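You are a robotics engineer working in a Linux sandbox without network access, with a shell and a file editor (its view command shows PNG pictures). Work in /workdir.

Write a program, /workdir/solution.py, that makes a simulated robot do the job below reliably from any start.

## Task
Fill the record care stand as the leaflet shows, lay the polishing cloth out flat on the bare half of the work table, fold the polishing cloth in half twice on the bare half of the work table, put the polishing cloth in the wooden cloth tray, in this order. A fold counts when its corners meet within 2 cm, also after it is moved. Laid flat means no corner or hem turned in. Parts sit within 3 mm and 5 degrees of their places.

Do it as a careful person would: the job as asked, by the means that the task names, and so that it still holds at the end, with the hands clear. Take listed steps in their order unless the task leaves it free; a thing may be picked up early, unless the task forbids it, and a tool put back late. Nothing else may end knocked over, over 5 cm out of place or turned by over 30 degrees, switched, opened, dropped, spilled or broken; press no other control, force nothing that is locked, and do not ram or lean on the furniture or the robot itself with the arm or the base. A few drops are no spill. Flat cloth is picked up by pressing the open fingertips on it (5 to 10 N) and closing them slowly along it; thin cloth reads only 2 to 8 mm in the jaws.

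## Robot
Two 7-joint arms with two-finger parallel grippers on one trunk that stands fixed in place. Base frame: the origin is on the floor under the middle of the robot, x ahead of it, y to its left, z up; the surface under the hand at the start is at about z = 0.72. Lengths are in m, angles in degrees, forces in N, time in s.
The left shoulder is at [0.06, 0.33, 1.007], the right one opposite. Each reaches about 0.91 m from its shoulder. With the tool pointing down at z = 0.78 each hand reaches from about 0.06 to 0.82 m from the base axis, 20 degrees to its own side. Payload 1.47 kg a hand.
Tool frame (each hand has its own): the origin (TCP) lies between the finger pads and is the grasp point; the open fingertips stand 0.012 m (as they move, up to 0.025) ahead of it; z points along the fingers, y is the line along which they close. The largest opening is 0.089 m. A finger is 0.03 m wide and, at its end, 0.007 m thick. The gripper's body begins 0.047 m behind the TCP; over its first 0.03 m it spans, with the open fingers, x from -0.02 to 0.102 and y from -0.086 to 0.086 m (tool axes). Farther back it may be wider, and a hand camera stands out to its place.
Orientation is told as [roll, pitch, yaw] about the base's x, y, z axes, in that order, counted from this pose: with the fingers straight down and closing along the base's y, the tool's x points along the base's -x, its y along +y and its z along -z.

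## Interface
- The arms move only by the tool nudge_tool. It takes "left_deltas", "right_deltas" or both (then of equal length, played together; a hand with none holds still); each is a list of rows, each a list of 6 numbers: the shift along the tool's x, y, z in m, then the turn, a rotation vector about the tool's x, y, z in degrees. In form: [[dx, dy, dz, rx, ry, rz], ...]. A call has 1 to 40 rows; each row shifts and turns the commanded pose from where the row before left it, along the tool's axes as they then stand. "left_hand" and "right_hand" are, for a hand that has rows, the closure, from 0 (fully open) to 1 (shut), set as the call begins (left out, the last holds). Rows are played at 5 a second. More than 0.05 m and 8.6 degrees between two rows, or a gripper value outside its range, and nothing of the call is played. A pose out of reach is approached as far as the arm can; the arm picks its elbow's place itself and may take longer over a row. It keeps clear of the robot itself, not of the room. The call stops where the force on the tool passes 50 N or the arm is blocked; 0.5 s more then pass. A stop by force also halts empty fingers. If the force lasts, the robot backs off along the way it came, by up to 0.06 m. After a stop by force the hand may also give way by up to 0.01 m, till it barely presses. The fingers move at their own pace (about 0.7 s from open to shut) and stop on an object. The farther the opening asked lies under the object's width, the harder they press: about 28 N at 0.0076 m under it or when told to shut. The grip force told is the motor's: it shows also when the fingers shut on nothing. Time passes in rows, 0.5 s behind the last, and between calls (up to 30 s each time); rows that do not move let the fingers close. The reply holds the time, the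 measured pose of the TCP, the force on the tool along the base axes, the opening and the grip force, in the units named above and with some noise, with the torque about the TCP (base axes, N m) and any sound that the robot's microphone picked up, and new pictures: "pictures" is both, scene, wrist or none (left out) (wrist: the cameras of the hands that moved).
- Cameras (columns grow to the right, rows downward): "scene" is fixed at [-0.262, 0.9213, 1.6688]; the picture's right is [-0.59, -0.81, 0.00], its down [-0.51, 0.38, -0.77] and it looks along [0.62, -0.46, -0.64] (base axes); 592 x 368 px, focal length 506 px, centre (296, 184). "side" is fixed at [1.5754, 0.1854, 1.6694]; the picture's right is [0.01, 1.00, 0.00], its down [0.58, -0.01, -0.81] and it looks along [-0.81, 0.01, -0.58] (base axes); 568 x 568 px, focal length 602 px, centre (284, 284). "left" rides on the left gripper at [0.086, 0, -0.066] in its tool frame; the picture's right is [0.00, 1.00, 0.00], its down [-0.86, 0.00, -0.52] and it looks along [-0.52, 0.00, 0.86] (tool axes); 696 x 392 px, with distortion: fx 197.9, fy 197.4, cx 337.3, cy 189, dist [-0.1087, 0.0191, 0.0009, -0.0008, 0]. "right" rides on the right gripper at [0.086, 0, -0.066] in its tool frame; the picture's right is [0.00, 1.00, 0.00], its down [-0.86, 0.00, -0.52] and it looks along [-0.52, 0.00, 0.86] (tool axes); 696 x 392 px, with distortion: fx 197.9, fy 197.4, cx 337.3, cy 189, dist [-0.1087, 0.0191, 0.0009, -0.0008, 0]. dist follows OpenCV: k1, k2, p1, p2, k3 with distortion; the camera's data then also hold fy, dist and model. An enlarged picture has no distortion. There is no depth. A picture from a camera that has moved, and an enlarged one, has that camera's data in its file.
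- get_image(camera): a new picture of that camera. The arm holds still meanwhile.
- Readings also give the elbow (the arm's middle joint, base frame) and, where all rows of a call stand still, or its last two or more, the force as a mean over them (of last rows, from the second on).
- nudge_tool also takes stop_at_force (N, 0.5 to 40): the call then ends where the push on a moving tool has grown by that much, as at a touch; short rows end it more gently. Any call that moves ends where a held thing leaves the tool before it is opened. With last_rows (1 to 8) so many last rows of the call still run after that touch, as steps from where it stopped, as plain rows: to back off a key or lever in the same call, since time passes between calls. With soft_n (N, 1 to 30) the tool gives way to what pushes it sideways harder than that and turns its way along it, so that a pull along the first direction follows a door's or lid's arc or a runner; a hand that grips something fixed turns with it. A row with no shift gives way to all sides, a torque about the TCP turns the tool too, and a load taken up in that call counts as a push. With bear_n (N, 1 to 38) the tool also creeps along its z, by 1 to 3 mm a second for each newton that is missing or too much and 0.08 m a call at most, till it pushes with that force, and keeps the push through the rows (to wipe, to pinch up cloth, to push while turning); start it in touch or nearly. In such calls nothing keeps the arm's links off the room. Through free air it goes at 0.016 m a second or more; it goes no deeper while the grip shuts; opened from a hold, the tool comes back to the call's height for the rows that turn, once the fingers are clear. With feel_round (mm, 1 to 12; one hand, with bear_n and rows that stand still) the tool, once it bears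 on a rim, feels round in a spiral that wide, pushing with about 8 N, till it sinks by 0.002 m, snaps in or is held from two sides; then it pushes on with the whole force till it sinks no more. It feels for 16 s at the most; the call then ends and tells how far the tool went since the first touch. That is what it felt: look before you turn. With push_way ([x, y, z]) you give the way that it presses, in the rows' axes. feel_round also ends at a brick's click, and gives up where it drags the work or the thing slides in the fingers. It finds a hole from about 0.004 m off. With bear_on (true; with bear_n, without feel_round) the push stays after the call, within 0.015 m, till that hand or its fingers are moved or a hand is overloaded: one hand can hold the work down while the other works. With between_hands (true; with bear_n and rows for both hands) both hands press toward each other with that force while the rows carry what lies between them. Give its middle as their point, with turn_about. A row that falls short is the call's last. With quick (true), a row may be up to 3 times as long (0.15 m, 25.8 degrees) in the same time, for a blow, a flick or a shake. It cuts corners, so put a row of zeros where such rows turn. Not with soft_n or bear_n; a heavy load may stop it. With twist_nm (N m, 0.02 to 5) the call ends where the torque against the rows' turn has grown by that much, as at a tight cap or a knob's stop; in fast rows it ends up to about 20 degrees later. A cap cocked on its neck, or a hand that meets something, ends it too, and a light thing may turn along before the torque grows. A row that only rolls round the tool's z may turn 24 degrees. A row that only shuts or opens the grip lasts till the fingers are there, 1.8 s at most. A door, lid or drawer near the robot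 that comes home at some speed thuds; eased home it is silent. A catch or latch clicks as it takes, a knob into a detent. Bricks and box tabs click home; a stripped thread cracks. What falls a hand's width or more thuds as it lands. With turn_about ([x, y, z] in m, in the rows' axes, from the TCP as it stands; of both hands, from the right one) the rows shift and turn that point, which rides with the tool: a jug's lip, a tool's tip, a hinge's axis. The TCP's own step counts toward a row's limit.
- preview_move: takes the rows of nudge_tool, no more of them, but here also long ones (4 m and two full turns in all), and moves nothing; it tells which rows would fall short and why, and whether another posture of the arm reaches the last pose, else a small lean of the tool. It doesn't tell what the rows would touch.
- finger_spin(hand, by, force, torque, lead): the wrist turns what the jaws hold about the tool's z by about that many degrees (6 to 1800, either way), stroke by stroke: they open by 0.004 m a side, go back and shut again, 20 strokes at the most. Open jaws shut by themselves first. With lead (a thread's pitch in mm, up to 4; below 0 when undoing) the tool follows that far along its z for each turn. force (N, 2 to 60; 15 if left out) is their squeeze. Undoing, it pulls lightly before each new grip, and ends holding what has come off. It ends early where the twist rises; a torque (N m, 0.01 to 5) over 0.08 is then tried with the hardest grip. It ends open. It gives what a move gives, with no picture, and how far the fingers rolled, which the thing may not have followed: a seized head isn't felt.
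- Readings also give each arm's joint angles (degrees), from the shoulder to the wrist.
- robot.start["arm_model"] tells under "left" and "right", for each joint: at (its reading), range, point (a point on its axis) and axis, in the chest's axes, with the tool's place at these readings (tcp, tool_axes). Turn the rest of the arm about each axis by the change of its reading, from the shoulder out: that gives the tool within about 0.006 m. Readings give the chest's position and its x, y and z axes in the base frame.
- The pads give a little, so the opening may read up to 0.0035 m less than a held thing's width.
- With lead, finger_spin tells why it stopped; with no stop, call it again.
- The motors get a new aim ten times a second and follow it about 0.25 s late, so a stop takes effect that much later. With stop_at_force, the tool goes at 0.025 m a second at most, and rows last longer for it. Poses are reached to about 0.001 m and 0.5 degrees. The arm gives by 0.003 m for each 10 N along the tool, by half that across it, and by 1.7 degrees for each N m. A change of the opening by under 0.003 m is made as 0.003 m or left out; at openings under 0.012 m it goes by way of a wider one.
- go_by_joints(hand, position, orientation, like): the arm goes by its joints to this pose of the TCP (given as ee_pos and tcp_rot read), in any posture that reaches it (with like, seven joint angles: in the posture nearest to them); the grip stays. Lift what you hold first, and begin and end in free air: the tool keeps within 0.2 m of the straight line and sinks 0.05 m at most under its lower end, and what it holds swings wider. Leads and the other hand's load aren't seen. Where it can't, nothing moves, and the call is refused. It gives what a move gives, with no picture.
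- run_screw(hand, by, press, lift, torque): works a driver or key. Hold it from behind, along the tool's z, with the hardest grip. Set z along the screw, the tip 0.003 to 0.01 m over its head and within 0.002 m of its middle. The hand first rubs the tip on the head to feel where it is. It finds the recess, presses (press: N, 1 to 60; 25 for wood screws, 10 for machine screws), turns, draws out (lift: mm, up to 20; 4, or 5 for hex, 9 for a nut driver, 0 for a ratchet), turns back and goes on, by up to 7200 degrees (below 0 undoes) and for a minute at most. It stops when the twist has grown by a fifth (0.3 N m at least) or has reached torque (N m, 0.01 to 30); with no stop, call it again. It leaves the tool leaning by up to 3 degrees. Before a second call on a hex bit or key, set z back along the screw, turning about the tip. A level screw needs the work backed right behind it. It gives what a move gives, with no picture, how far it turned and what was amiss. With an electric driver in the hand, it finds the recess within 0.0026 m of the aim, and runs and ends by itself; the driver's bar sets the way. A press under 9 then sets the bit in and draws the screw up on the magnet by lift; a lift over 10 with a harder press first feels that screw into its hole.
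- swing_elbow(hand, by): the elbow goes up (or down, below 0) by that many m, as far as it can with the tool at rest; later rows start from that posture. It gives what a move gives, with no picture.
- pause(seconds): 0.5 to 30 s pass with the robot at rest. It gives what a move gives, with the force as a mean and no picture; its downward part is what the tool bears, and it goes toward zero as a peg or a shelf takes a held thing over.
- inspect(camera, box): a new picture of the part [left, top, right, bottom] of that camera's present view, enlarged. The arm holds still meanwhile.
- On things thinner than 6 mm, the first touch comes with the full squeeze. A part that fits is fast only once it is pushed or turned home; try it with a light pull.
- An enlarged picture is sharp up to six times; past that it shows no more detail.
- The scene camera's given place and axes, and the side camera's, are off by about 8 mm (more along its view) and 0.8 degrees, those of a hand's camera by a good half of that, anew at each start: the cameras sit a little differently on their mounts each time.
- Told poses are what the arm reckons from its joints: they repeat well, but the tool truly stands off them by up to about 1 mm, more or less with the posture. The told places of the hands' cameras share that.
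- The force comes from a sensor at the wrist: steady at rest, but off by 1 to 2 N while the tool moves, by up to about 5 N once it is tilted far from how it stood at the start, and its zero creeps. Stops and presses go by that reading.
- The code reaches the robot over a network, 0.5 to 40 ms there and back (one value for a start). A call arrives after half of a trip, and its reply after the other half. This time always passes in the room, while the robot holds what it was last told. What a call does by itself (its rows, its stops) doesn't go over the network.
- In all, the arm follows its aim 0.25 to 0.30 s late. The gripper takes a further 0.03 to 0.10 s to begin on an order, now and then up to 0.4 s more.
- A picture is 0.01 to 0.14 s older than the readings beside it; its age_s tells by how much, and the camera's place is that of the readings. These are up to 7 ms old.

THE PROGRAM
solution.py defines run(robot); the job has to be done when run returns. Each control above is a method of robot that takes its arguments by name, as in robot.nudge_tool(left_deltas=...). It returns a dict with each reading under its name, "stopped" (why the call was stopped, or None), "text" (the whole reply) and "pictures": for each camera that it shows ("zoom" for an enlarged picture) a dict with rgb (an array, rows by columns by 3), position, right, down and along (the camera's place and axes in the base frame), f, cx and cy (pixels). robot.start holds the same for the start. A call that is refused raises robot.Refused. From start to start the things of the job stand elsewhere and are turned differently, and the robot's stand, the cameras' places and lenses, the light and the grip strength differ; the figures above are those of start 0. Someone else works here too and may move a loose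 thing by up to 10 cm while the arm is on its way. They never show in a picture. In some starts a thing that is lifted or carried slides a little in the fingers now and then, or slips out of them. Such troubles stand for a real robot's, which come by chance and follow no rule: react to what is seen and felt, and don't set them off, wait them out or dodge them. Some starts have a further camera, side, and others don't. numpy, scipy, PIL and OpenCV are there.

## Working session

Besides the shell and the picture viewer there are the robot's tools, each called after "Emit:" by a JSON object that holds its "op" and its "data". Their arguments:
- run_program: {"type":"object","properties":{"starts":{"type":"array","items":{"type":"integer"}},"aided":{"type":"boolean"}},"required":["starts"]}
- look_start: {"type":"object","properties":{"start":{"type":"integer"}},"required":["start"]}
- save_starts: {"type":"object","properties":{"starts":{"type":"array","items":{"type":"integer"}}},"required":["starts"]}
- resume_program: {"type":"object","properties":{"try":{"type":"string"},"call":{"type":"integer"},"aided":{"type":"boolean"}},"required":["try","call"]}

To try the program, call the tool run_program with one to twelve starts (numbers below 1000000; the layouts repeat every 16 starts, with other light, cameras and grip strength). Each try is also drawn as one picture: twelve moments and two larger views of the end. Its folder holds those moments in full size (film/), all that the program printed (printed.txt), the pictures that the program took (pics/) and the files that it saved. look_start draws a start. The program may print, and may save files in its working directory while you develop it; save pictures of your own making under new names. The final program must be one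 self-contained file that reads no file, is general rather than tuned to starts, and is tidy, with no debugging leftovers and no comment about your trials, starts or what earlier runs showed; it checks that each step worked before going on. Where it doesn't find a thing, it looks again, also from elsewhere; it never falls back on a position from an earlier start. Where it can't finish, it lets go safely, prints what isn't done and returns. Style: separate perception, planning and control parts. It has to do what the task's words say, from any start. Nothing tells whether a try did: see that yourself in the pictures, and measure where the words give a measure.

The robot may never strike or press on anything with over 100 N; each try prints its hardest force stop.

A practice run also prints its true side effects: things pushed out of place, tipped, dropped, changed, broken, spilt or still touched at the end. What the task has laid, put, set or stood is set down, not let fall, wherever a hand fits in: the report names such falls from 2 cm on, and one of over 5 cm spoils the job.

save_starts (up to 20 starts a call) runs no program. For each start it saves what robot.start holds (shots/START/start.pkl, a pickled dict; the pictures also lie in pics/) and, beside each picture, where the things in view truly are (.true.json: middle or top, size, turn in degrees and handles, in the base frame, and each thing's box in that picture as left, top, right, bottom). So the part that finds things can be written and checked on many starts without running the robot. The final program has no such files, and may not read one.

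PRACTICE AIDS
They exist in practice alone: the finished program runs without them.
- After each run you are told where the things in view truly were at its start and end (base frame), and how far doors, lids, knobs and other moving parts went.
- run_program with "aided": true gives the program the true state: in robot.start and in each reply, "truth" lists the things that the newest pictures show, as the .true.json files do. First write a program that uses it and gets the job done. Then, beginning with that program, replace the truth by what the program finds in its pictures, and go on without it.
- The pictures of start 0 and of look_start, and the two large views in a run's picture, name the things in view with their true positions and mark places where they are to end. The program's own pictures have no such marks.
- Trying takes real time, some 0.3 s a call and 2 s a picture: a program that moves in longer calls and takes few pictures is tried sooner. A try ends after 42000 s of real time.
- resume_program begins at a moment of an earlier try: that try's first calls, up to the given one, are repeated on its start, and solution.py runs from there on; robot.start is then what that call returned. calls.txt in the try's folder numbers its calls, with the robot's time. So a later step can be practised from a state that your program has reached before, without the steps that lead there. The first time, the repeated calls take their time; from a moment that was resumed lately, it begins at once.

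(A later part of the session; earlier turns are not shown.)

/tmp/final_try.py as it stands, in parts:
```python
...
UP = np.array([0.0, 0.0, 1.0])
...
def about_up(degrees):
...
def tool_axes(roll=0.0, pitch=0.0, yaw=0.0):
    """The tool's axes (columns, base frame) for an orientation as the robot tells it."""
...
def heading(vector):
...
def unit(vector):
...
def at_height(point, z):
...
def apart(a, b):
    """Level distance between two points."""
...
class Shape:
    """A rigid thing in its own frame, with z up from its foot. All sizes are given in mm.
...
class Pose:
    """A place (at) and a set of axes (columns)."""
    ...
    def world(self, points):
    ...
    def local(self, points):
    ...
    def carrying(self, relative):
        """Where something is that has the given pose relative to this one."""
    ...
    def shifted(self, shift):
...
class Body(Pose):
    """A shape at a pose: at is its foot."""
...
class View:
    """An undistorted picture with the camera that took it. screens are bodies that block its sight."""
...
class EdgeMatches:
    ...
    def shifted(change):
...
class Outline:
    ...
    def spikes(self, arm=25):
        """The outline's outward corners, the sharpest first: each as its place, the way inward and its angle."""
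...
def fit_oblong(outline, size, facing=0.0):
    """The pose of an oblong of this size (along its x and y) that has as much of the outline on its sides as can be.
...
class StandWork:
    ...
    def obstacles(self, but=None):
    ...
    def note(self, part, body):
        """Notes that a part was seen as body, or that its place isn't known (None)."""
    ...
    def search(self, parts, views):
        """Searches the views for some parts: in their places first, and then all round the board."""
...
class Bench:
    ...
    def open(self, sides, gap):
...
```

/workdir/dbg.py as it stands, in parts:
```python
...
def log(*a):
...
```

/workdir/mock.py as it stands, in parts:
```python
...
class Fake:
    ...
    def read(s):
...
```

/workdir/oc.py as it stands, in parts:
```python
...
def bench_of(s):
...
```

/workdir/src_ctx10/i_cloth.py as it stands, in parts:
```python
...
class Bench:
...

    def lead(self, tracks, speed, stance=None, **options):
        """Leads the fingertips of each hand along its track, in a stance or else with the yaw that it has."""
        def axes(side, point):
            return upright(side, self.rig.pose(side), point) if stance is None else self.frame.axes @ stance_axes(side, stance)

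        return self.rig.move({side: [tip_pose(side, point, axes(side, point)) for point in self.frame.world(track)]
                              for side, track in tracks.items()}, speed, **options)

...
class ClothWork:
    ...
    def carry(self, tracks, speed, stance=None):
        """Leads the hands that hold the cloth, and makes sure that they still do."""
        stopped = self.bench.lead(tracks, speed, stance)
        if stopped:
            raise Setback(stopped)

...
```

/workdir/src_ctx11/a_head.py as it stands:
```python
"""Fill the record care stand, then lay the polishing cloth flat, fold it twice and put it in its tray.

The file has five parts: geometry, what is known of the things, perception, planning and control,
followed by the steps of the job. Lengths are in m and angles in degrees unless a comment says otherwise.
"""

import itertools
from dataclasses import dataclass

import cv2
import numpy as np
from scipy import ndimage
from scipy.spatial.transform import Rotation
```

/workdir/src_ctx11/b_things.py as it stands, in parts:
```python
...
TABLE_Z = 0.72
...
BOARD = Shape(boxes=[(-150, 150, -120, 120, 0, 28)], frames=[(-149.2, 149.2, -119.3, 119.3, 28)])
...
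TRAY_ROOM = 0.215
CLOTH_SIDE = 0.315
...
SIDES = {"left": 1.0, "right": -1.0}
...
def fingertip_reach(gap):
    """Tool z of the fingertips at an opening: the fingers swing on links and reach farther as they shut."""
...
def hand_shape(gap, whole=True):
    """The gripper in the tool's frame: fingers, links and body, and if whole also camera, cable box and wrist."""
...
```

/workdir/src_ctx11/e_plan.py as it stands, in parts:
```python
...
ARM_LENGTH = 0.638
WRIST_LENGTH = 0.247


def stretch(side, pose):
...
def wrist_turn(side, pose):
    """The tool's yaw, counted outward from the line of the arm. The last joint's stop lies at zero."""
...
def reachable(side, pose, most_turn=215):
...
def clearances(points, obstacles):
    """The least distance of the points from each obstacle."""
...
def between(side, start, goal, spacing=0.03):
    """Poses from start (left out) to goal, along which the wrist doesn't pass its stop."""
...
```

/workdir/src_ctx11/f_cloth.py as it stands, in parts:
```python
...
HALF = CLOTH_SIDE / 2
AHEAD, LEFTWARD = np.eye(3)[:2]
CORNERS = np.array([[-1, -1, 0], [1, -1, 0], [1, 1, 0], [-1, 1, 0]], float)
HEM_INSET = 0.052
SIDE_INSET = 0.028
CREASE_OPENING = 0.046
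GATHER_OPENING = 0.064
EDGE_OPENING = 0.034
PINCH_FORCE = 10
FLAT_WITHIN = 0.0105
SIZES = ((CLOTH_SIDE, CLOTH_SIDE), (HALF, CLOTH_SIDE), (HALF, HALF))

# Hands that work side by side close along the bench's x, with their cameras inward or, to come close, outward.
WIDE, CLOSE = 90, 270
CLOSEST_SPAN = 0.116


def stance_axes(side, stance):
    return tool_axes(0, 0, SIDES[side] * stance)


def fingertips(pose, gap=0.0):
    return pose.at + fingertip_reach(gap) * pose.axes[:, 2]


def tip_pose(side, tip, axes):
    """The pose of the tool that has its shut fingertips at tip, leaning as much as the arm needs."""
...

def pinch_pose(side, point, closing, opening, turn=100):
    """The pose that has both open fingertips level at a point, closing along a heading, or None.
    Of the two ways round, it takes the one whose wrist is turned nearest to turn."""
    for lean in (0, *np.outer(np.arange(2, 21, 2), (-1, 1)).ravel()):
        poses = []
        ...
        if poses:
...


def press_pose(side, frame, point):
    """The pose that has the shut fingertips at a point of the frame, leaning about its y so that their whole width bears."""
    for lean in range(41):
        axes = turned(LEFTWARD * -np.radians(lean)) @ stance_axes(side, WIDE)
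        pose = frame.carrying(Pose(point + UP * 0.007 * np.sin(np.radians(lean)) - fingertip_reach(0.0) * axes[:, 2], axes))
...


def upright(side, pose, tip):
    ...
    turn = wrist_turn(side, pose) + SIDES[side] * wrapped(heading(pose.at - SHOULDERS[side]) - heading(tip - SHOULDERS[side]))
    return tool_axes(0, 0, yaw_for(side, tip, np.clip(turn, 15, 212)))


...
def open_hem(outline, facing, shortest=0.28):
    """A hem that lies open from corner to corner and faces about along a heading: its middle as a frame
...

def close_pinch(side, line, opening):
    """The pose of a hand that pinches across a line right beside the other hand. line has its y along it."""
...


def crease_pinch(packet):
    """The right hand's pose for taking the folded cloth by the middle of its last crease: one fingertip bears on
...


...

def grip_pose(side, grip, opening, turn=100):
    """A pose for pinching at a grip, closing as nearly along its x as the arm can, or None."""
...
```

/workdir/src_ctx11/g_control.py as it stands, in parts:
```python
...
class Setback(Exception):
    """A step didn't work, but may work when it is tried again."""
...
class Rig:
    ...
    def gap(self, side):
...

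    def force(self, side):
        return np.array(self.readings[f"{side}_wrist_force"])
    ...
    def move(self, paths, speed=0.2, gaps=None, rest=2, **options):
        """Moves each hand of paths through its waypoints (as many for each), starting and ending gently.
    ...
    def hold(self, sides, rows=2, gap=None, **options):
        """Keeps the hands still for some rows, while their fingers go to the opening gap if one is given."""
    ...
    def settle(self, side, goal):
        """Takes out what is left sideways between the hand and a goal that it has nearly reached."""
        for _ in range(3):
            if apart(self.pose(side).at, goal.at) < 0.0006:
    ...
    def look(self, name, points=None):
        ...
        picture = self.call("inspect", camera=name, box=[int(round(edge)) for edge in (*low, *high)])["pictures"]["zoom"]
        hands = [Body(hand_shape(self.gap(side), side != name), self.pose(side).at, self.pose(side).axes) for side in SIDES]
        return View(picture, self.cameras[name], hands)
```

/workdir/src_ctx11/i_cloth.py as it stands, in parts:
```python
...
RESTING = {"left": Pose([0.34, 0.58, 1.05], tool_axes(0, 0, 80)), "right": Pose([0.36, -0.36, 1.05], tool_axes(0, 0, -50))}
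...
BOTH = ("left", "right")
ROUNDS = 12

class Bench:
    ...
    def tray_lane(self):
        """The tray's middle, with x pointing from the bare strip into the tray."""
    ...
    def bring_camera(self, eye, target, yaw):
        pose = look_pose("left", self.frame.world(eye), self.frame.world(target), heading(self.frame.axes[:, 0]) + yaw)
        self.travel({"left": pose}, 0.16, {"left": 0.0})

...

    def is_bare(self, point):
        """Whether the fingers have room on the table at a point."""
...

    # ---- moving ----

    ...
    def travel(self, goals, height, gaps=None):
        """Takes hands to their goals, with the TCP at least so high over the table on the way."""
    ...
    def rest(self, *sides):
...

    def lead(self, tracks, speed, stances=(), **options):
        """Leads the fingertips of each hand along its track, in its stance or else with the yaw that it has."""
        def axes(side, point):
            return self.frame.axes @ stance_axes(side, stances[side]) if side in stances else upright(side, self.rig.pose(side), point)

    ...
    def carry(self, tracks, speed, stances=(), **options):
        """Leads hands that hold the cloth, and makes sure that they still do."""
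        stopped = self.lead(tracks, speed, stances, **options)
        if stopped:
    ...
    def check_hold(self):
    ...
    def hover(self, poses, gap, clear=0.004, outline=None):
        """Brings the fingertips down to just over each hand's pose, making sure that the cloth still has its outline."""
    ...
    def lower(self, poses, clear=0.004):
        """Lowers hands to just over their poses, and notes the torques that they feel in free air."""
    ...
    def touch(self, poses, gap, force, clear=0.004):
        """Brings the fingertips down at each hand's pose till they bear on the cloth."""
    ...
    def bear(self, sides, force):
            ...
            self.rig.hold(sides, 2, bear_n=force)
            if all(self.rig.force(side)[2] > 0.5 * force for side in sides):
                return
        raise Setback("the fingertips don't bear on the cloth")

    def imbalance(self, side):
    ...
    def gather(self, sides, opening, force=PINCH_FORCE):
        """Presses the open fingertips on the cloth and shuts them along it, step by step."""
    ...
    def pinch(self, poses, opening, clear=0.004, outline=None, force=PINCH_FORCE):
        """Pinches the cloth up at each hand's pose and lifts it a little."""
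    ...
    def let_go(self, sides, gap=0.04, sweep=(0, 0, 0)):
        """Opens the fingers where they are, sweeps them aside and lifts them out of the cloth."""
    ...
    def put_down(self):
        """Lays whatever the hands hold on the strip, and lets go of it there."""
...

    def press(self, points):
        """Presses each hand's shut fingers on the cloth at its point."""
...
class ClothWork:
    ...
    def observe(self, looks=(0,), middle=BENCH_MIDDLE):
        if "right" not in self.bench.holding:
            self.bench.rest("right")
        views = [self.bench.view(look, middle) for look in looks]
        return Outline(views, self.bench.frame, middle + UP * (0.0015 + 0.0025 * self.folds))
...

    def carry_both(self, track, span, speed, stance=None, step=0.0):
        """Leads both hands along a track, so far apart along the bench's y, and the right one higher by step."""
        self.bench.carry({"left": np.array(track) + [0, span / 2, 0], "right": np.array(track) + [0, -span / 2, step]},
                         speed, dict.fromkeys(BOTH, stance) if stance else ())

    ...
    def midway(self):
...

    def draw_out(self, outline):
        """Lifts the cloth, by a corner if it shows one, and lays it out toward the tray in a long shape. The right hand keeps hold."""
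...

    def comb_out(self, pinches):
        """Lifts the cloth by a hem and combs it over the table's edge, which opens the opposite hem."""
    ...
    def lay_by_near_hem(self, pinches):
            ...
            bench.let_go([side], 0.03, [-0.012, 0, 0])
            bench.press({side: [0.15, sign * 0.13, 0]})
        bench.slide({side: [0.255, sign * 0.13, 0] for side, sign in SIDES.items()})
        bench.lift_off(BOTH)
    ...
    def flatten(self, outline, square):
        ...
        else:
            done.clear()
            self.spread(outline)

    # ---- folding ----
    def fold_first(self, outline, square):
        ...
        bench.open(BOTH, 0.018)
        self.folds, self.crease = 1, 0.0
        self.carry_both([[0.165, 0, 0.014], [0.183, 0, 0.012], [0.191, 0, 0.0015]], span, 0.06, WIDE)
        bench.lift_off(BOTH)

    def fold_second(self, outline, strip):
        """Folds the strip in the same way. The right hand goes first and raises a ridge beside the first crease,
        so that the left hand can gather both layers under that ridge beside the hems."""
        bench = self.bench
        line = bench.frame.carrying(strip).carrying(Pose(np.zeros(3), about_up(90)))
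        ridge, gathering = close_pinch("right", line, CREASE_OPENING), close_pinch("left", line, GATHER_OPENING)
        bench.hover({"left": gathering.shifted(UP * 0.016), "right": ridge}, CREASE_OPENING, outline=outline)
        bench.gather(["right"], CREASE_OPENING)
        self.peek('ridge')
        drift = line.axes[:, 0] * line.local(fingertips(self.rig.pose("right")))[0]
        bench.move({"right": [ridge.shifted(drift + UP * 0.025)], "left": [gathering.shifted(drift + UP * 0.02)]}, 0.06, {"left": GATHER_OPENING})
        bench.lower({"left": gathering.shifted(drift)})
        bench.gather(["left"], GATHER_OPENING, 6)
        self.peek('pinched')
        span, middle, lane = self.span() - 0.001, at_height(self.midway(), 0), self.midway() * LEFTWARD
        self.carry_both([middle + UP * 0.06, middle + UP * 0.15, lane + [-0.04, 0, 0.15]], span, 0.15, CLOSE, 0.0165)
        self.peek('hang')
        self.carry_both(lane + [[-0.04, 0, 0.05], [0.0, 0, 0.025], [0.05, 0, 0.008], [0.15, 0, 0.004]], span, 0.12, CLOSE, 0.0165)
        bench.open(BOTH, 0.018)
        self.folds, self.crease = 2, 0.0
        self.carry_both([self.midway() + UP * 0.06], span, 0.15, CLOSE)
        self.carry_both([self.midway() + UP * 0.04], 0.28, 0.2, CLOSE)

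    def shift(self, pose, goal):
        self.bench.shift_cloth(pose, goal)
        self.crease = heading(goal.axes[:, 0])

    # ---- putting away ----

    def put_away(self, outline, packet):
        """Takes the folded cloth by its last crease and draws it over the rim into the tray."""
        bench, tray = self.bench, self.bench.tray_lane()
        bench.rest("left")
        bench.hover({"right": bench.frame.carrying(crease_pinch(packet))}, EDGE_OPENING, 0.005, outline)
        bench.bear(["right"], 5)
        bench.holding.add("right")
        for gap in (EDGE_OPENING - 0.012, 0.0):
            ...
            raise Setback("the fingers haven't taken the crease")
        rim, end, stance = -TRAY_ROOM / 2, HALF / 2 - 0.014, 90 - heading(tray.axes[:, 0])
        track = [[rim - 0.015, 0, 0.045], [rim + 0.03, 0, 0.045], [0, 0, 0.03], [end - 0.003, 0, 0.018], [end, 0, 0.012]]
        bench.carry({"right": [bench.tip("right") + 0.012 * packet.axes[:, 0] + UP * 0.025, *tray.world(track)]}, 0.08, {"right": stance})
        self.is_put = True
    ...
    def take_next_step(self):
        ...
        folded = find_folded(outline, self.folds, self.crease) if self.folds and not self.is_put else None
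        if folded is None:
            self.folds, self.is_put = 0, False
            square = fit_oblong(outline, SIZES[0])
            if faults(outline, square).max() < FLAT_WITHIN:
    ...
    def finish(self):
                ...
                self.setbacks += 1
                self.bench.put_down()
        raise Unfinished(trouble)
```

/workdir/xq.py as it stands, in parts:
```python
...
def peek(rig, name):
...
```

View /workdir/v/a.png

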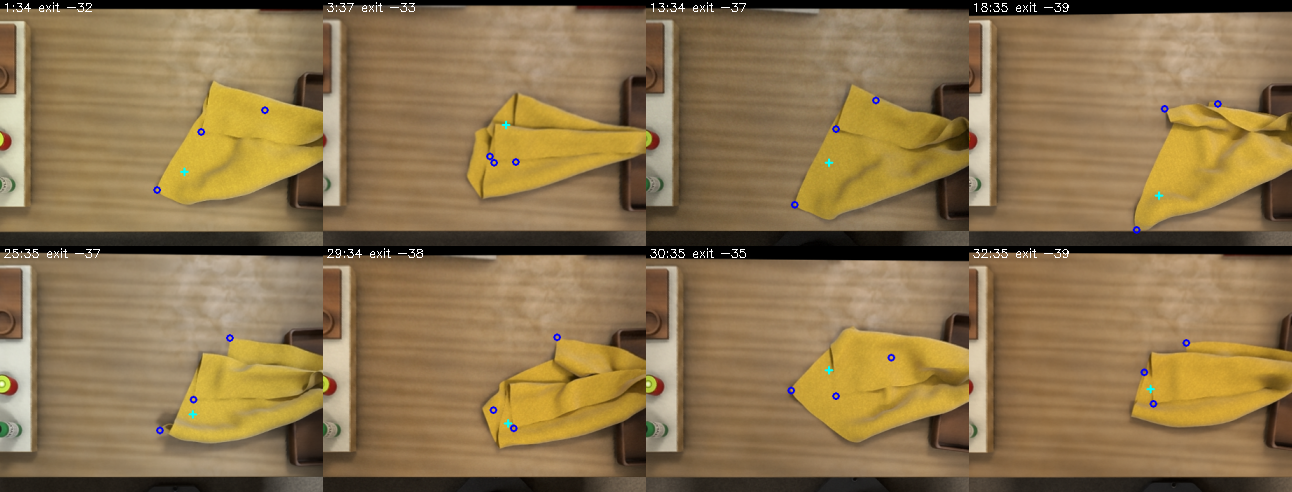

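```bash
cd /workdir && awk '/#48 /{f=1} f{print} /#58 /{exit}' runs/083_start13/log.txt | cut -c1-330; awk '/#50 /{f=1} f{print} /#66 /{exit}' runs/083_start18/log.txt | cut -c1-200; grep -n "def hand_shape" -A22 src/b_things.py
```

```text
 90.8 #48 nudge 6  l [619.5 209.9 818.1] [ 0.1  0.  89.9] gap 40.0 g0 F[ 0.6  0.2 -0.1] 
 94.7 #49 nudge 17 {'left_hand': 1.0} l [ 478.2   43.4 1079. ] [ 0.  -3.4 -0.3] gap 0.0 g19 F[ 0.2  0.4 -0.4] 
 94.7 #50 look left
 94.7   NOTE area 0.49 hem None grip (array([143. , -37.6]), 60)
 94.7   TRUE [[110, -59, 6], [245, 207, 2], [156, 22, 1], [275, -137, 16]] open 0.53 top 27 sides [183. 299. 205. 199.] MEET 346
 94.7 > spread_by
100.2 #51 nudge 24 {'left_hand': 0.48} l [462.3   6.3 778.6] [  0.1   0.3 150.2] gap 46.0 g0 F[-0.5  0.6  2.2] 
100.9 #52 nudge 1  l [462.5   6.5 774.7] [  0.2   1.1 150.2] gap 46.0 g0 F[-0.6  1.2  5.4] 
102.9 #53 nudge 6  l [464.5   2.5 758.1] [  0.4   4.1 149.6] gap 46.0 g0 F[-0.4  0.8 -0.4] STOP stopped in row 6 (right hand): the held thing left the tool;
102.9 < SETBACK spread_by stopped in row 6 (right hand): the held thing left the tool; the commanded pose is now the measured one
103.8 #54 nudge 2  r [ 620.5 -131.   756.1] [  0.1   0.8 -44.8] gap 0.0 g0 F[ 0.7 -0.3 -1.1] 
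105.1 #55 nudge 2 {'right_hand': 0.55} r [ 619.8 -130.7  756. ] [  0.    0.9 -44.9] gap 40.0 g0 F[ 1.6 -0.7 -0.6] 
106.8 #56 nudge 6  r [ 619.6 -129.8  816.4] [  0.1  -0.2 -44.7] gap 40.0 g0 F[-0.4  0.   0.1] 
110.2 #57 nudge 14  r [ 359.5 -359.7 1049.3] [ -0.1  -0.3 -49.9] gap 40.0 g0 F[ 0.   0.4 -0.2] 
115.9 #58 nudge 26 {'left_hand': 1.0} l [ 478.6   43.8 1078.8] [ 0.  -3.2 -0.1] gap 0.0 g20 F[ 0.4  0.5 -0.4] 
100.3 #50 nudge 2 {'left_hand': 0.55} l [721.1 250.5 759.9] [ 0.  -0.2 89.8] gap 40.0 g0 F[ 0.  -0.1 -0.2] 
102.0 #51 nudge 6  l [721.3 250.2 820.6] [-0.1 -0.2 89.8] gap 40.0 g0 F[ 0.3  0.1 -0.2] 
106.0 #52 nudge 17 {'left_hand': 1.0} l [ 580.3   83.6 1079. ] [-0.3 -3.2  0. ] gap 0.0 g23 F[0.3 0.  0. ] 
106.0 #53 look left
106.0   NOTE area 0.41 hem None grip (array([162.2, -39.2]), 57)
106.0   TRUE [[126, -54, 10], [282, 200, 3], [212, 84, 1], [278, -162, 6]] open 0.47 top 29 sides [187. 298. 136. 255.] MEET 362
106.0 > spread_by
111.6 #54 nudge 24 {'left_hand': 0.48} l [583.7  44.7 782.3] [ -0.1   1.4 146.4] gap 45.6 g0 F[-2.4  0.6  6.8] 
112.4 #55 nudge 1  l [584.3  44.2 777.8] [  0.1   1.6 146.3] gap 45.6 g0 F[-4.7  1.6 12.7] 
114.3 #56 nudge 7  l [586.2  42.6 763.2] [  0.    4.7 146.5] gap 45.6 g0 F[-9.7  4.1 30.8] 
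115.3 #57 nudge 2 {'bear_n': 7} l [583.9  42.9 768.6] [  0.    2.5 146.6] gap 45.6 g0 F[-6.3  2.9 21.2] 
116.5 #58 nudge 3 {'bear_n': 7} l [582.9  43.4 775.1] [  0.1   1.1 146.7] gap 45.6 g0 F[-5.6  2.9 15.7] 
117.7 #59 nudge 3 {'bear_n': 7} l [582.4  44.1 779.4] [ -0.3   0.1 146.7] gap 45.6 g0 F[-4.5  2.4 13. ] 
118.9 #60 nudge 3 {'bear_n': 7} l [582.5  44.6 782.4] [ -0.6  -0.3 146.7] gap 45.6 g0 F[-3.9  2.4 10.9] 
120.0 #61 nudge 3 {'left_hand': 0.57, 'bear_n': 7} l [582.3  45.  784. ] [ -1.1  -0.4 146.9] gap 37.6 g0 F[-3.1  2.5  9.3] 
121.2 #62 nudge 3 {'left_hand': 0.66, 'bear_n': 7} l [581.8  45.8 785.6] [ -1.2  -0.8 146.8] gap 29.6 g0 F[-1.8  2.4  8.5] 
122.4 #63 nudge 3 {'left_hand': 0.75, 'bear_n': 7} l [581.9  45.3 786. ] [ -1.4  -0.9 147.1] gap 21.6 g0 F[-2.5  2.6  8.2] 
123.6 #64 nudge 3 {'left_hand': 1.0, 'bear_n': 7} l [581.6  45.6 786.8] [ -1.4  -1.1 146.9] gap 0.0 g22 F[-2.   2.5  7.7] 
123.6 < SETBACK spread_by the fingers don't hold the cloth
125.2 #65 nudge 5  l [585.2  43.2 767.8] [ -0.5   3.5 146.5] gap 0.0 g23 F[-5.5  1.9 21.6] r [719.3 -88.4 746.9] [ -1.3  -1.9 -42.5] gap 2.0 g5 F[  4.8  -1.6 -18.2] 
126.5 #66 nudge 2 {'right_hand': 0.55, 'left_hand': 0.55} l [585.9  42.9 767.7] [ -0.4   3.5 146.4] gap 40.0 g0 F[-5.2  2.  21.7] r [719.6 -88.9 746.6] [ -1.3  -1.8 -42.8] gap 40.0 g0 F[  5.4  -2.5 -1
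111:def hand_shape(gap, whole=True):
112-    """The gripper in the tool's frame: fingers, links and body, and if whole also camera, cable box and wrist."""
113-    tip, half, links = 1000 * fingertip_reach(gap), 500 * gap, 58 + 310 * gap
114-    boxes = [(-8, 8, -links, links, -80, -48), (-26, 26, -52, 52, -110, -47)]
115-    for low, high, wide, thick in ((0, 9, 16, 9), (9, 22, 16, 16), (22, 39, 16, 23), (39, 50, 11, 30), (50, 72, 10, 35)):
116-        boxes += [(-wide, wide, half, half + thick, tip - high, tip - low),
117-                  (-wide, wide, -half - thick, -half, tip - high, tip - low)]
118-    if not whole:
119-        return Shape(boxes=boxes)
120-    return Shape(boxes=[*boxes, (68, 110, -17, 17, -102, -46), (30, 80, -10, 10, -130, -90), (-60, -30, -18, 18, -135, -85)],
121-                 cylinders=[(0, 0, 50, -260, -110)])
```

```bash
cd /workdir && cat > t3.py <<'EOF'
from oc import *
import re
for d in sorted(glob.glob('runs/082_start*')):
    s=int(d.split('start')[1]); L=open(d+'/log.txt').read().split('\n'); fr=bench_of(s); true=None; op={}; out=[]
    for l in L:
        m=re.search(r'TRUE (\[\[.*?\]\])',l)
        if m: true=np.array(eval(m.group(1)))/1000
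        for side in 'lr':
            nm={'l':'left','r':'right'}[side]
            m=re.search(r"\{[^}]*'%s_hand': ([0-9.]+)[^}]*\}"%nm,l)
            if m and 'bear_n' not in l: op[side]=float(m.group(1))
            if m and 'bear_n' in l and m.group(1)=='1.0' and true is not None and abs(op.get(side,0)-.66)<.02:
                q=re.search(r" %s \[([^]]*)\] \[([^]]*)\] gap ([-0-9.]+)"%side,l); p=fr.local(np.array(q.group(1).split(),float)/1000)
                dd=np.linalg.norm(true[:,:2]-p[:2],axis=1); out.append('%s c%d d%.0f g%s'%(side,dd.argmin(),dd.min()*1000,q.group(3)))
    print(s,' | '.join(out))
EOF
python t3.py
```

```text
18 r c3 d29 g1.6
19 r c3 d25 g0.5 | r c3 d27 g3.6 | r c3 d25 g11.5 | r c0 d29 g2.4 | r c0 d25 g2.4 | r c0 d26 g1.9 | r c1 d26 g1.2 | r c1 d28 g1.2 | r c0 d29 g1.9 | r c1 d21 g1.7 | r c1 d15 g2.9 | r c1 d25 g2.9 | r c1 d33 g4.1 | r c1 d28 g4.3 | r c1 d28 g4.8 | r c1 d27 g8.4
25 r c3 d28 g2.4 | r c3 d48 g2.9 | r c0 d20 g2.9 | r c0 d21 g3.5 | r c2 d32 g2.4 | r c1 d31 g0.0 | r c1 d31 g0.0 | r c1 d31 g1.5 | r c1 d32 g3.5 | r c2 d29 g2.4 | r c2 d30 g3.5 | r c2 d33 g5.3 | r c2 d25 g2.4 | r c2 d34 g7.9 | r c2 d28 g2.4 | r c2 d30 g2.4
27 r c3 d28 g8.0 | r c3 d30 g3.2 | r c0 d28 g1.9 | r c0 d31 g1.9 | r c0 d36 g4.0 | r c0 d20 g3.2 | r c0 d32 g3.2 | r c0 d25 g3.2 | r c0 d25 g2.4 | r c0 d20 g3.5 | r c0 d17 g1.9 | r c0 d18 g3.5 | r c0 d13 g2.9 | r c2 d28 g4.5 | r c3 d19 g1.9
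29 r c3 d28 g4.4 | r c3 d30 g1.5 | r c3 d36 g3.6 | r c3 d34 g3.6 | r c3 d32 g8.8
30 r c3 d28 g3.6 | r c3 d15 g1.5 | r c0 d30 g2.5
32 r c1 d28 g2.1 | r c1 d30 g3.6 | r c1 d6 g12.3 | r c1 d11 g2.7 | r c1 d32 g3.9 | r c1 d31 g3.3 | r c2 d28 g2.1 | r c1 d22 g2.1 | r c1 d31 g0.0 | r c0 d31 g2.7 | r c0 d36 g10.5 | r c0 d31 g9.3 | r c0 d25 g2.1
33 r c3 d29 g12.5 | r c0 d29 g2.5 | r c0 d25 g2.5
```

View /workdir/start0/pics/000_side.png

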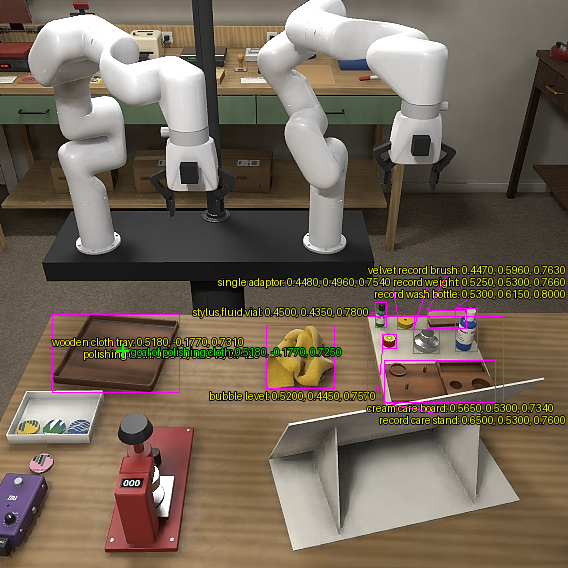

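```bash
cd /workdir && sed -n 1,60p src/b_geometry.py | grep -n "def \|class " ; grep -n "class Shape" -A48 src/b_geometry.py | grep -E "def |class |\"\"\""; grep -n "class Body" -A28 src/b_geometry.py | grep -E "def |class |\"\"\""; grep -n "^BOARD\|^TRAY\|^STAND\|^CLOTH" -A1 src/b_things.py
```

```text
9:def turned(vector):
14:def about_up(degrees):
18:def tool_axes(roll=0.0, pitch=0.0, yaw=0.0):
23:def heading(vector):
27:def wrapped(degrees, period=360.0):
31:def unit(vector):
36:def at_height(point, z):
40:def apart(a, b):
45:def circle(count):
51:def around(point, half, height=0.0):
56:class Shape:
56:class Shape:
57-    """A rigid thing in its own frame, with z up from its foot. All sizes are given in mm.
62-    (x, y, radius, z) of that colour."""
64-    def __init__(self, cylinders=(), boxes=(), rims=(), frames=(), spots=None):
73-    def edges(self, eye):
74-        """Points on the edges as seen from eye, and the edges' directions there."""
95-    def skin(self, spacing=0.006):
96-        """Points spread over the surface of the bulk."""
97-        def steps(low, high):
170:class Body(Pose):
171-    """A shape at a pose: at is its foot."""
173-    def __init__(self, shape, at, axes=None):
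178-    def yaw(self):
182-    def tilt(self):
186-    def middle(self):
189-    def put(self, pose):
192-    def moved(self, change):
193-        """The body shifted by change[:3] and turned about its middle by change[3:], both in base axes."""
197-    def skin(self, spacing=0.006):
8:BOARD = Shape(boxes=[(-150, 150, -120, 120, 0, 28)], frames=[(-149.2, 149.2, -119.3, 119.3, 28)])
9:BOARD_Z = TABLE_Z + BOARD.height
10-
--
12:STAND = Shape(
13-    cylinders=[(22, -72, 3, 9, 24), (-28, -24, 3, 9, 23.5)],
--
20:STAND_FLOOR = 0.008
21-
--
78:TRAY = Shape(boxes=[(-112.5, 112.5, -112.5, 112.5, 0, 5), (-112.5, -107.5, -112.5, 112.5, 0, 21.5), (107.5, 112.5, -112.5, 112.5, 0, 21.5),
79-                    (-112.5, 112.5, -112.5, -107.5, 0, 21.5), (-112.5, 112.5, 107.5, 112.5, 0, 21.5)],
--
81:TRAY_FLOOR = 0.005
82:TRAY_ROOM = 0.215
83-
84:CLOTH_SIDE = 0.315
85-
```

```bash
cd /workdir && python - <<'EOF'
import re
def sub(f, a, b, n=1):
    t = open(f).read(); assert t.count(a) >= 1, (f, a[:60]); assert n == 0 or t.count(a) == n, (f, a[:60], t.count(a)); open(f, 'w').write(t.replace(a, b))
def between_marks(f, start, end, new):
    t = open(f).read(); i = t.index(start); j = t.index(end, i) if end else len(t); open(f, 'w').write(t[:i] + new + t[j:])
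F, I = 'src/f_cloth.py', 'src/i_cloth.py'
sub('src/a_head.py', 'import itertools\n', 'import contextlib\nimport itertools\n')
sub('src/b_things.py', 'BOARD_Z = TABLE_Z + BOARD.height\n', 'BOARD_Z = TABLE_Z + BOARD.height\nLADEN_BOARD = Shape(boxes=[(-150, 150, -120, 120, 0, 170)])\n')
between_marks(F, 'HEM_INSET =', 'def fingertips', '''HEM_INSET = 0.052
SIDE_INSET = 0.028
TIP_OPENING = 0.03
CREASE_OPENING = 0.046
GATHER_OPENING = 0.064
EDGE_OPENING = 0.034
PINCH_FORCE = 10
FLAT_WITHIN = 0.0105
SIZES = ((CLOTH_SIDE, CLOTH_SIDE), (HALF, CLOTH_SIDE), (HALF, HALF))

# Stances are the yaws of hands that work side by side: with their cameras inward, outward, or both to the right.
WIDE = {"left": 90, "right": -90}
CLOSE = {"left": -90, "right": 90}
SPREADING = {"left": 90, "right": 120}


''')
between_marks(F, 'def pinch_pose', 'def press_pose', '''def pinch_pose(side, point, closing, opening, turn=100, obstacles=()):
    """The pose that has both open fingertips level at a point, closing along a heading, or None.
    Of the two ways round, it takes the one whose wrist is turned nearest to turn."""
    skin = hand_shape(opening).skin(0.015)
    for lean in range(0, 21, 2):
        tip = point + UP * 0.015 * np.sin(np.radians(lean))
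        leaning = [tool_axes(0, pitch, yaw) for pitch in (-lean, lean) for yaw in (closing - 90, closing + 90)]
        poses = [Pose(tip - fingertip_reach(opening) * axes[:, 2], axes) for axes in leaning]
        for pose in sorted(poses, key=lambda pose: abs(wrist_turn(side, pose) - turn)):
            if (all(reachable(side, pose.shifted(UP * rise), MOST_TURN) for rise in (0, 0.05))
                    and (clearances(pose.world(skin), obstacles) > 0.012).all()):
                return pose
    return None


''')
sub(F, '@ stance_axes(side, WIDE)', '@ tool_axes(0, 0, WIDE[side])')
sub(F, 'np.clip(turn, 15, 212)', 'np.clip(turn, 15, MOST_TURN)')
sub('src/e_plan.py', 'WRIST_LENGTH = 0.247\n', 'WRIST_LENGTH = 0.247\nMOST_TURN = 320\n')
between_marks(F, 'def close_pinch', 'def crease_pinch', '''def close_pinch(side, line, place, opening):
    """The pose of a hand that pinches across a line close beside the other hand, at a place along the line's y."""
    axes = tool_axes(0, 0, CLOSE[side])
    return line.carrying(Pose(place * LEFTWARD - fingertip_reach(opening) * axes[:, 2], axes))


''')
between_marks(F, 'def grip_pose', None, '''def grip_pose(side, grip, opening, obstacles, turn=None):
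    """A pose for pinching at a grip, closing as nearly along its x as the arm can, or None.
    Unless a turn of the wrist is asked for, it has the camera over the cloth, which lies toward the grip's -y."""
    turn = turn or wrist_turn(side, grip.carrying(Pose(np.zeros(3), tool_axes(0, 0, 90))))
    for swerve in (0, 15, -15, 30, -30, 45, -45, 60, -60, 75, -75, 90):
        pose = pinch_pose(side, grip.at, heading(grip.axes[:, 0]) + swerve, opening, turn, obstacles)
        if pose is not None:
            return pose
    return None


def has_footing(points, tray):
    """How far each point lies within the places where fingers can stand: off the tray's rim and the table's edge."""
    points = np.atleast_2d(points)
    off_rim = np.abs(np.abs(tray.local(points)[:, :2]).max(axis=1) - TRAY_ROOM / 2)
    return np.minimum(off_rim - 0.03, points[:, 0] - 0.018)


def middle_grip(outline, tray):
    """The grip that lies deepest in the outline."""
    points = outline.middle + outline.plan.cells[::4, ::4].reshape(-1, 3)
    return Pose(points[np.minimum(-outline.gap(points), has_footing(points, tray)).argmax()])


def tip_grip(point, inward):
    return Pose(point + 0.025 * inward, about_up(heading(inward) + 90))


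def corner_grip(corner):
    return tip_grip(corner.at, unit(corner.axes[:, 0] + corner.axes[:, 1]))


def tip_grips(outline, tray):
    """Grips for drawing the cloth out: by its square corners, or else by any tip."""
    corners = sorted(outline.corners(), key=lambda corner: corner.at[0])
    tips = [spike[:2] for spike in outline.spikes() if all(apart(spike[0], corner.at) > 0.025 for corner in corners)]
    grips = [*map(corner_grip, corners), *itertools.starmap(tip_grip, tips)]
    return [grip for grip in grips if has_footing(grip.at, tray)[0] > 0][:3]


def side_grip(outline, held):
    """A grip at the fuller side of the drawn-out cloth, nearly a hem's length from the held point, or None."""
    held = at_height(held, 0)
    length = heading(max(outline.points - held, key=np.linalg.norm))
    pads = [[x * (CREASE_OPENING / 2 + 0.004), 0, 0] for x in (-1, 0, 1)]
    for distance in (0.275, 0.26, 0.245, 0.23):
        for aside in np.outer(np.arange(40, -1, -1), (1, -1)).ravel():
            grip = Pose(held, about_up(length + aside - 90)).carrying(Pose(LEFTWARD * distance))
            if outline.gap(grip.world(pads)).max() < -0.01 and grip.at[0] > 0.04:
                return grip
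    return None


def next_grip(outline, held):
    """The grip by the corner that hung lowest under the held one, and so is next to it on a hem, or None."""
    grips = [grip for grip in map(corner_grip, outline.corners())
             if apart(grip.at, held) > 0.17 and 0.018 < grip.at[0] < held[0] - 0.08 and grip.at[1] < held[1] + 0.21]
    return min(grips, key=lambda grip: grip.at[1], default=None)
''')
# ---- bench
sub(I, '''        self.travel({"left": pose}, 0.16, {"left": 0.0})''', '''        self.travel({"left": pose} if self.holding else {"left": pose, "right": RESTING["right"]}, 0.18, {"left": 0.0})''')
between_marks(I, '    def is_bare', '    # ---- moving ----', '''    def obstacles(self):
        """What a hand has to keep off besides the table: the board with its load, and a hand that holds the cloth."""
        return [LADEN_BOARD and Body(LADEN_BOARD, self.board.at, self.board.axes), *map(self.rig.hand, self.holding)]

'''.replace('LADEN_BOARD and ', ''))
sub('src/g_control.py', '''    def force(self, side):''', '''    def hand(self, side, whole=True):
        return Body(hand_shape(self.gap(side), whole), self.pose(side).at, self.pose(side).axes)

    def force(self, side):''')
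sub('src/g_control.py', '''        hands = [Body(hand_shape(self.gap(side), side != name), self.pose(side).at, self.pose(side).axes) for side in SIDES]
        return View(picture, self.cameras[name], hands)''', '''        return View(picture, self.cameras[name], [self.hand(side, side != name) for side in SIDES])''')
sub(I, '''self.frame.axes @ stance_axes(side, stances[side]) if side in stances''', '''self.frame.axes @ tool_axes(0, 0, stance[side]) if stance''')
sub(I, 'speed, stances=(), **options', 'speed, stance=None, **options', 2)
sub(I, 'self.lead(tracks, speed, stances, **options)', 'self.lead(tracks, speed, stance, **options)')
sub(I, '"""Leads the fingertips of each hand along its track, in its stance or else with the yaw that it has."""', '"""Leads the fingertips of each hand along its track, in a stance or else with the yaw that it has."""')
sub(I, '''            if all(self.rig.force(side)[2] > 0.5 * force for side in sides):
                return''', '''            if all(self.rig.force(side)[2] > 0.5 * force for side in sides):
                if any(self.tip(side)[2] > 0.03 for side in sides):
                    break
                return''')
sub(I, '''    def press(self, points):''', '''    def rest_free_hands(self):
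        for side in sorted(set(BOTH) - self.holding, key=lambda side: -self.tip(side)[2]):
            self.rest(side)

    def withdraw(self):
        """Lays down whatever the hands hold and takes them away, as far as that can be done."""
        for step in (self.rest_free_hands, self.put_down, self.rest_free_hands):
            with contextlib.suppress(Setback):
                step()

    def press(self, points):''')
# ---- work
sub(I, '''        if "right" not in self.bench.holding:
            self.bench.rest("right")
        views''', '        views')
sub(I, '''                         speed, dict.fromkeys(BOTH, stance) if stance else ())''', '''                         speed, stance)''')
sub(I, 'def carry_both(self, track, span, speed, stance=None, step=0.0):', 'def carry_both(self, track, span, speed, stance, step=0.0):')
between_marks(I, '    def draw_out', '    def comb_out', '''    def draw_out(self, grip, opening, clear, force=PINCH_FORCE):
        """Lifts the cloth by a grip and lays it out toward the tray in a long shape. The right hand keeps hold."""
        bench = self.bench
        pose = grip_pose("right", bench.frame.carrying(grip), opening, bench.obstacles())
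        if pose is None:
            raise Setback("the cloth is out of reach")
        bench.rest("left")
        bench.pinch({"right": pose}, opening, clear, force=force)
        bench.carry({"right": [bench.tip("right") + UP * 0.08, [0.14, 0.06, 0.40]]}, 0.17, rest=0)
        top = tip_pose("right", bench.frame.world([0.14, 0.08, 0.40]), bench.frame.axes @ tool_axes(0, 0, SPREADING["right"]))
        bench.move({"right": between("right", self.rig.pose("right"), top)}, 0.17, rest=0)
        bench.carry({"right": [[0.14, 0.02, 0.34], [0.15, -0.2, 0.1], [0.15, -0.31, 0.05]]}, 0.17, SPREADING)

    def loosen(self, outline):
        """Lifts the top layer by its middle, so that folds fall open, and lays the cloth down again."""
        self.draw_out(middle_grip(outline, self.bench.tray_lane()), CREASE_OPENING, 0.025, 6)
        self.bench.put_down()

    def spread_by(self, grip, opening):
        """Takes a grip with the left hand, stretches the cloth between both hands and combs it over the table's edge.
        The right hand keeps hold."""
        bench = self.bench
        pose = grip_pose("left", bench.frame.carrying(grip), opening, bench.obstacles(), 100)
        if pose is None:
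            raise Setback("the cloth is out of reach")
        bench.pinch({"left": pose}, opening, 0.006)
        self.peek('second')
        span = max(self.span() - 0.005, 0.21)
        bench.carry({side: [at_height(bench.tip(side), 0.08)] for side in BOTH}, 0.17, rest=0)
        self.carry_both([[0.1, 0, 0.33]], span, 0.17, SPREADING)
        bench.lead({side: [[0.1, sign * 0.17, 0.33]] for side, sign in SIDES.items()}, 0.05, SPREADING, rest=0, stop_at_force=2.5)
        bench.check_hold()
        self.carry_both([[-0.05, 0, 0.33], [-0.05, 0, 0.2], [0.04, 0, 0.08], [0.14, 0, 0.04], [0.29, 0, 0.03], [0.3, 0, 0.015]],
                        self.span() - 0.006, 0.17, SPREADING)
        bench.let_go(["left"])

    def spread(self, outline):
        """Opens the cloth out till its near hem lies open from corner to corner."""
        bench = self.bench
        grips = tip_grips(self.observe((0, 1), outline.middle), bench.tray_lane())
        if self.setbacks >= len(grips):
            self.remedies.append("tangle")
            return
        self.draw_out(grips[self.setbacks], TIP_OPENING, 0.008)
        outline = self.observe()
        grip, opening = side_grip(outline, bench.tip("right")), CREASE_OPENING
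        self.note(outline, grip)
        if grip is None:
            self.remedies.append("tangle")
            raise Setback("the cloth shows no second place to take it by")
        for is_last in (False, False, True):
            self.spread_by(grip, opening)
            outline = self.observe()
            grip, opening = None if open_hem(outline, 180, 0.295) else next_grip(outline, bench.tip("right")), TIP_OPENING
            self.note(outline, grip)
            if grip is None:
                break
        bench.let_go(["right"])

'''.replace('for is_last in (False, False, True)', 'for _ in range(3)'))
sub(I, 'bench.press({side: [0.15, sign * 0.13, 0]})', 'bench.press({side: [0.14, sign * 0.13, 0]})')
sub(I, '[0.255, sign * 0.13, 0]', '[0.262, sign * 0.13, 0]')
sub(I, '''        else:
            done.clear()
            self.spread(outline)''', '''        elif "tangle" in done:
            done.clear()
            self.loosen(outline)
        else:
            done.clear()
            self.spread(outline)''')
between_marks(I, '    def fold_second', '    def shift(self', '''    def fold_second(self, outline, strip):
        """Folds the strip in the same way. The right hand pinches the first crease, which has both layers, and lifts it
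        to a tent, so that the left hand can gather both layers beside the hems."""
        bench = self.bench
        line = bench.frame.carrying(strip).carrying(Pose(np.zeros(3), about_up(90)))
        ridge, gathering = close_pinch("right", line, -0.07, CREASE_OPENING), close_pinch("left", line, 0.05, GATHER_OPENING)
        bench.hover({"left": gathering.shifted(UP * 0.016), "right": ridge}, CREASE_OPENING, outline=outline)
        bench.gather(["right"], CREASE_OPENING, 15)
        self.peek('ridge')
        ridge = self.rig.pose("right")
        gathering = gathering.shifted(line.axes[:, 0] * line.local(fingertips(ridge))[0])
        for height in (0.035, 0.045):
            bench.move({"right": [ridge.shifted(UP * height)], "left": [gathering.shifted(UP * 0.03)]}, 0.06, {"left": GATHER_OPENING})
            self.peek('tent')
            bench.lower({"left": gathering})
            bench.gather(["left"], GATHER_OPENING, 6)
            self.peek('pinched')
            if self.rig.gap("left") < 0.008:
                break
            self.rig.hold(["left"], 3, GATHER_OPENING, bear_n=6)
        else:
            raise Setback("the layers don't rise to one ridge")
        span, middle, lane = self.span() - 0.001, at_height(self.midway(), 0), self.midway() * LEFTWARD
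        self.carry_both([middle + UP * 0.06, middle + UP * 0.15, lane + [-0.04, 0, 0.15]], span, 0.15, CLOSE, 0.0165)
        self.carry_both(lane + [[-0.04, 0, 0.05], [0.0, 0, 0.025], [0.05, 0, 0.008], [0.15, 0, 0.004]], span, 0.12, CLOSE, 0.0165)
        bench.open(BOTH, 0.018)
        self.folds, self.crease, self.remedies = 2, 0.0, []
        self.carry_both([self.midway() + UP * 0.06], span, 0.15, CLOSE)
        self.carry_both([self.midway() + UP * 0.04], 0.28, 0.2, CLOSE)

    def press_crease(self, packet):
        """Presses the packet's first crease shut, from the middle on. That brings its layers in line."""
        for place in (0.02, -0.02, -0.055):
            self.bench.touch({"right": press_pose("right", self.bench.frame, packet.world([place, 0.012 - HALF / 2, 0]))}, 0.0, 8, 0.025)

''')
sub(I, "        self.folds, self.crease = 1, 0.0\n", "        self.folds, self.crease, self.remedies = 1, 0.0, []\n")
sub(I, '{"right": stance})', '{"right": stance})')
sub(I, 'HALF / 2 - 0.014, 90 - heading(tray.axes[:, 0])', 'HALF / 2 - 0.014, heading(tray.axes[:, 0]) - 90')
sub(I, '''        if folded is None:
            self.folds, self.is_put = 0, False
''', '''        if folded is None and self.folds == 2 and not self.is_put and not self.remedies and outline.area < 0.29 * CLOTH_SIDE ** 2:
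            self.remedies.append("press")
            self.press_crease(fit_oblong(outline, SIZES[2], self.crease))
        elif folded is None:
            if self.folds:
                self.folds, self.is_put, self.remedies = 0, False, ["tangle"]
''')
sub(I, '                self.bench.put_down()\n        raise', '                self.bench.withdraw()\n        raise')
sub(I, 'ROUNDS = 12', 'ROUNDS = 40')
EOF
grep -n "stance_axes\|is_bare\|first_grips\|deepest_point\|CLOSEST" src/*.py xq.py xp.py dbg.py; sed -n '/def take_next_step/,/def finish/p' src/i_cloth.py
```

```text
    def take_next_step(self):
        """Looks how the cloth lies and takes the step that is due. Returns whether all is done."""
        outline = self.find_cloth()
        self.report(outline)
        if self.folds == 2:
            self.bench.follow_tray()
            if lies_in_tray(outline, self.bench.tray_lane()):
                return True
        folded = find_folded(outline, self.folds, self.crease) if self.folds and not self.is_put else None
        if folded is None and self.folds == 2 and not self.is_put and not self.remedies and outline.area < 0.29 * CLOTH_SIDE ** 2:
            self.remedies.append("press")
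            self.press_crease(fit_oblong(outline, SIZES[2], self.crease))
        elif folded is None:
            if self.folds:
                self.folds, self.is_put, self.remedies = 0, False, ["tangle"]
            square = fit_oblong(outline, SIZES[0])
            if faults(outline, square).max() < FLAT_WITHIN:
                self.fold_first(outline, square)
            else:
                self.flatten(outline, square)
        elif self.folds == 1:
            goal = Pose([HALF + 0.018, -0.04, 0], about_up(-90))
            if lies_at(folded, goal, 0.015, 4):
                self.fold_second(outline, folded)
            else:
                self.shift(folded, goal)
        else:
            goal = self.bench.tray_lane().carrying(Pose([-(TRAY_ROOM + HALF) / 2 - 0.04, 0, 0]))
            if lies_at(folded, goal, 0.015, 6):
                self.put_away(outline, folded)
            else:
                self.shift(folded, goal)
        return False

    def finish(self):
```

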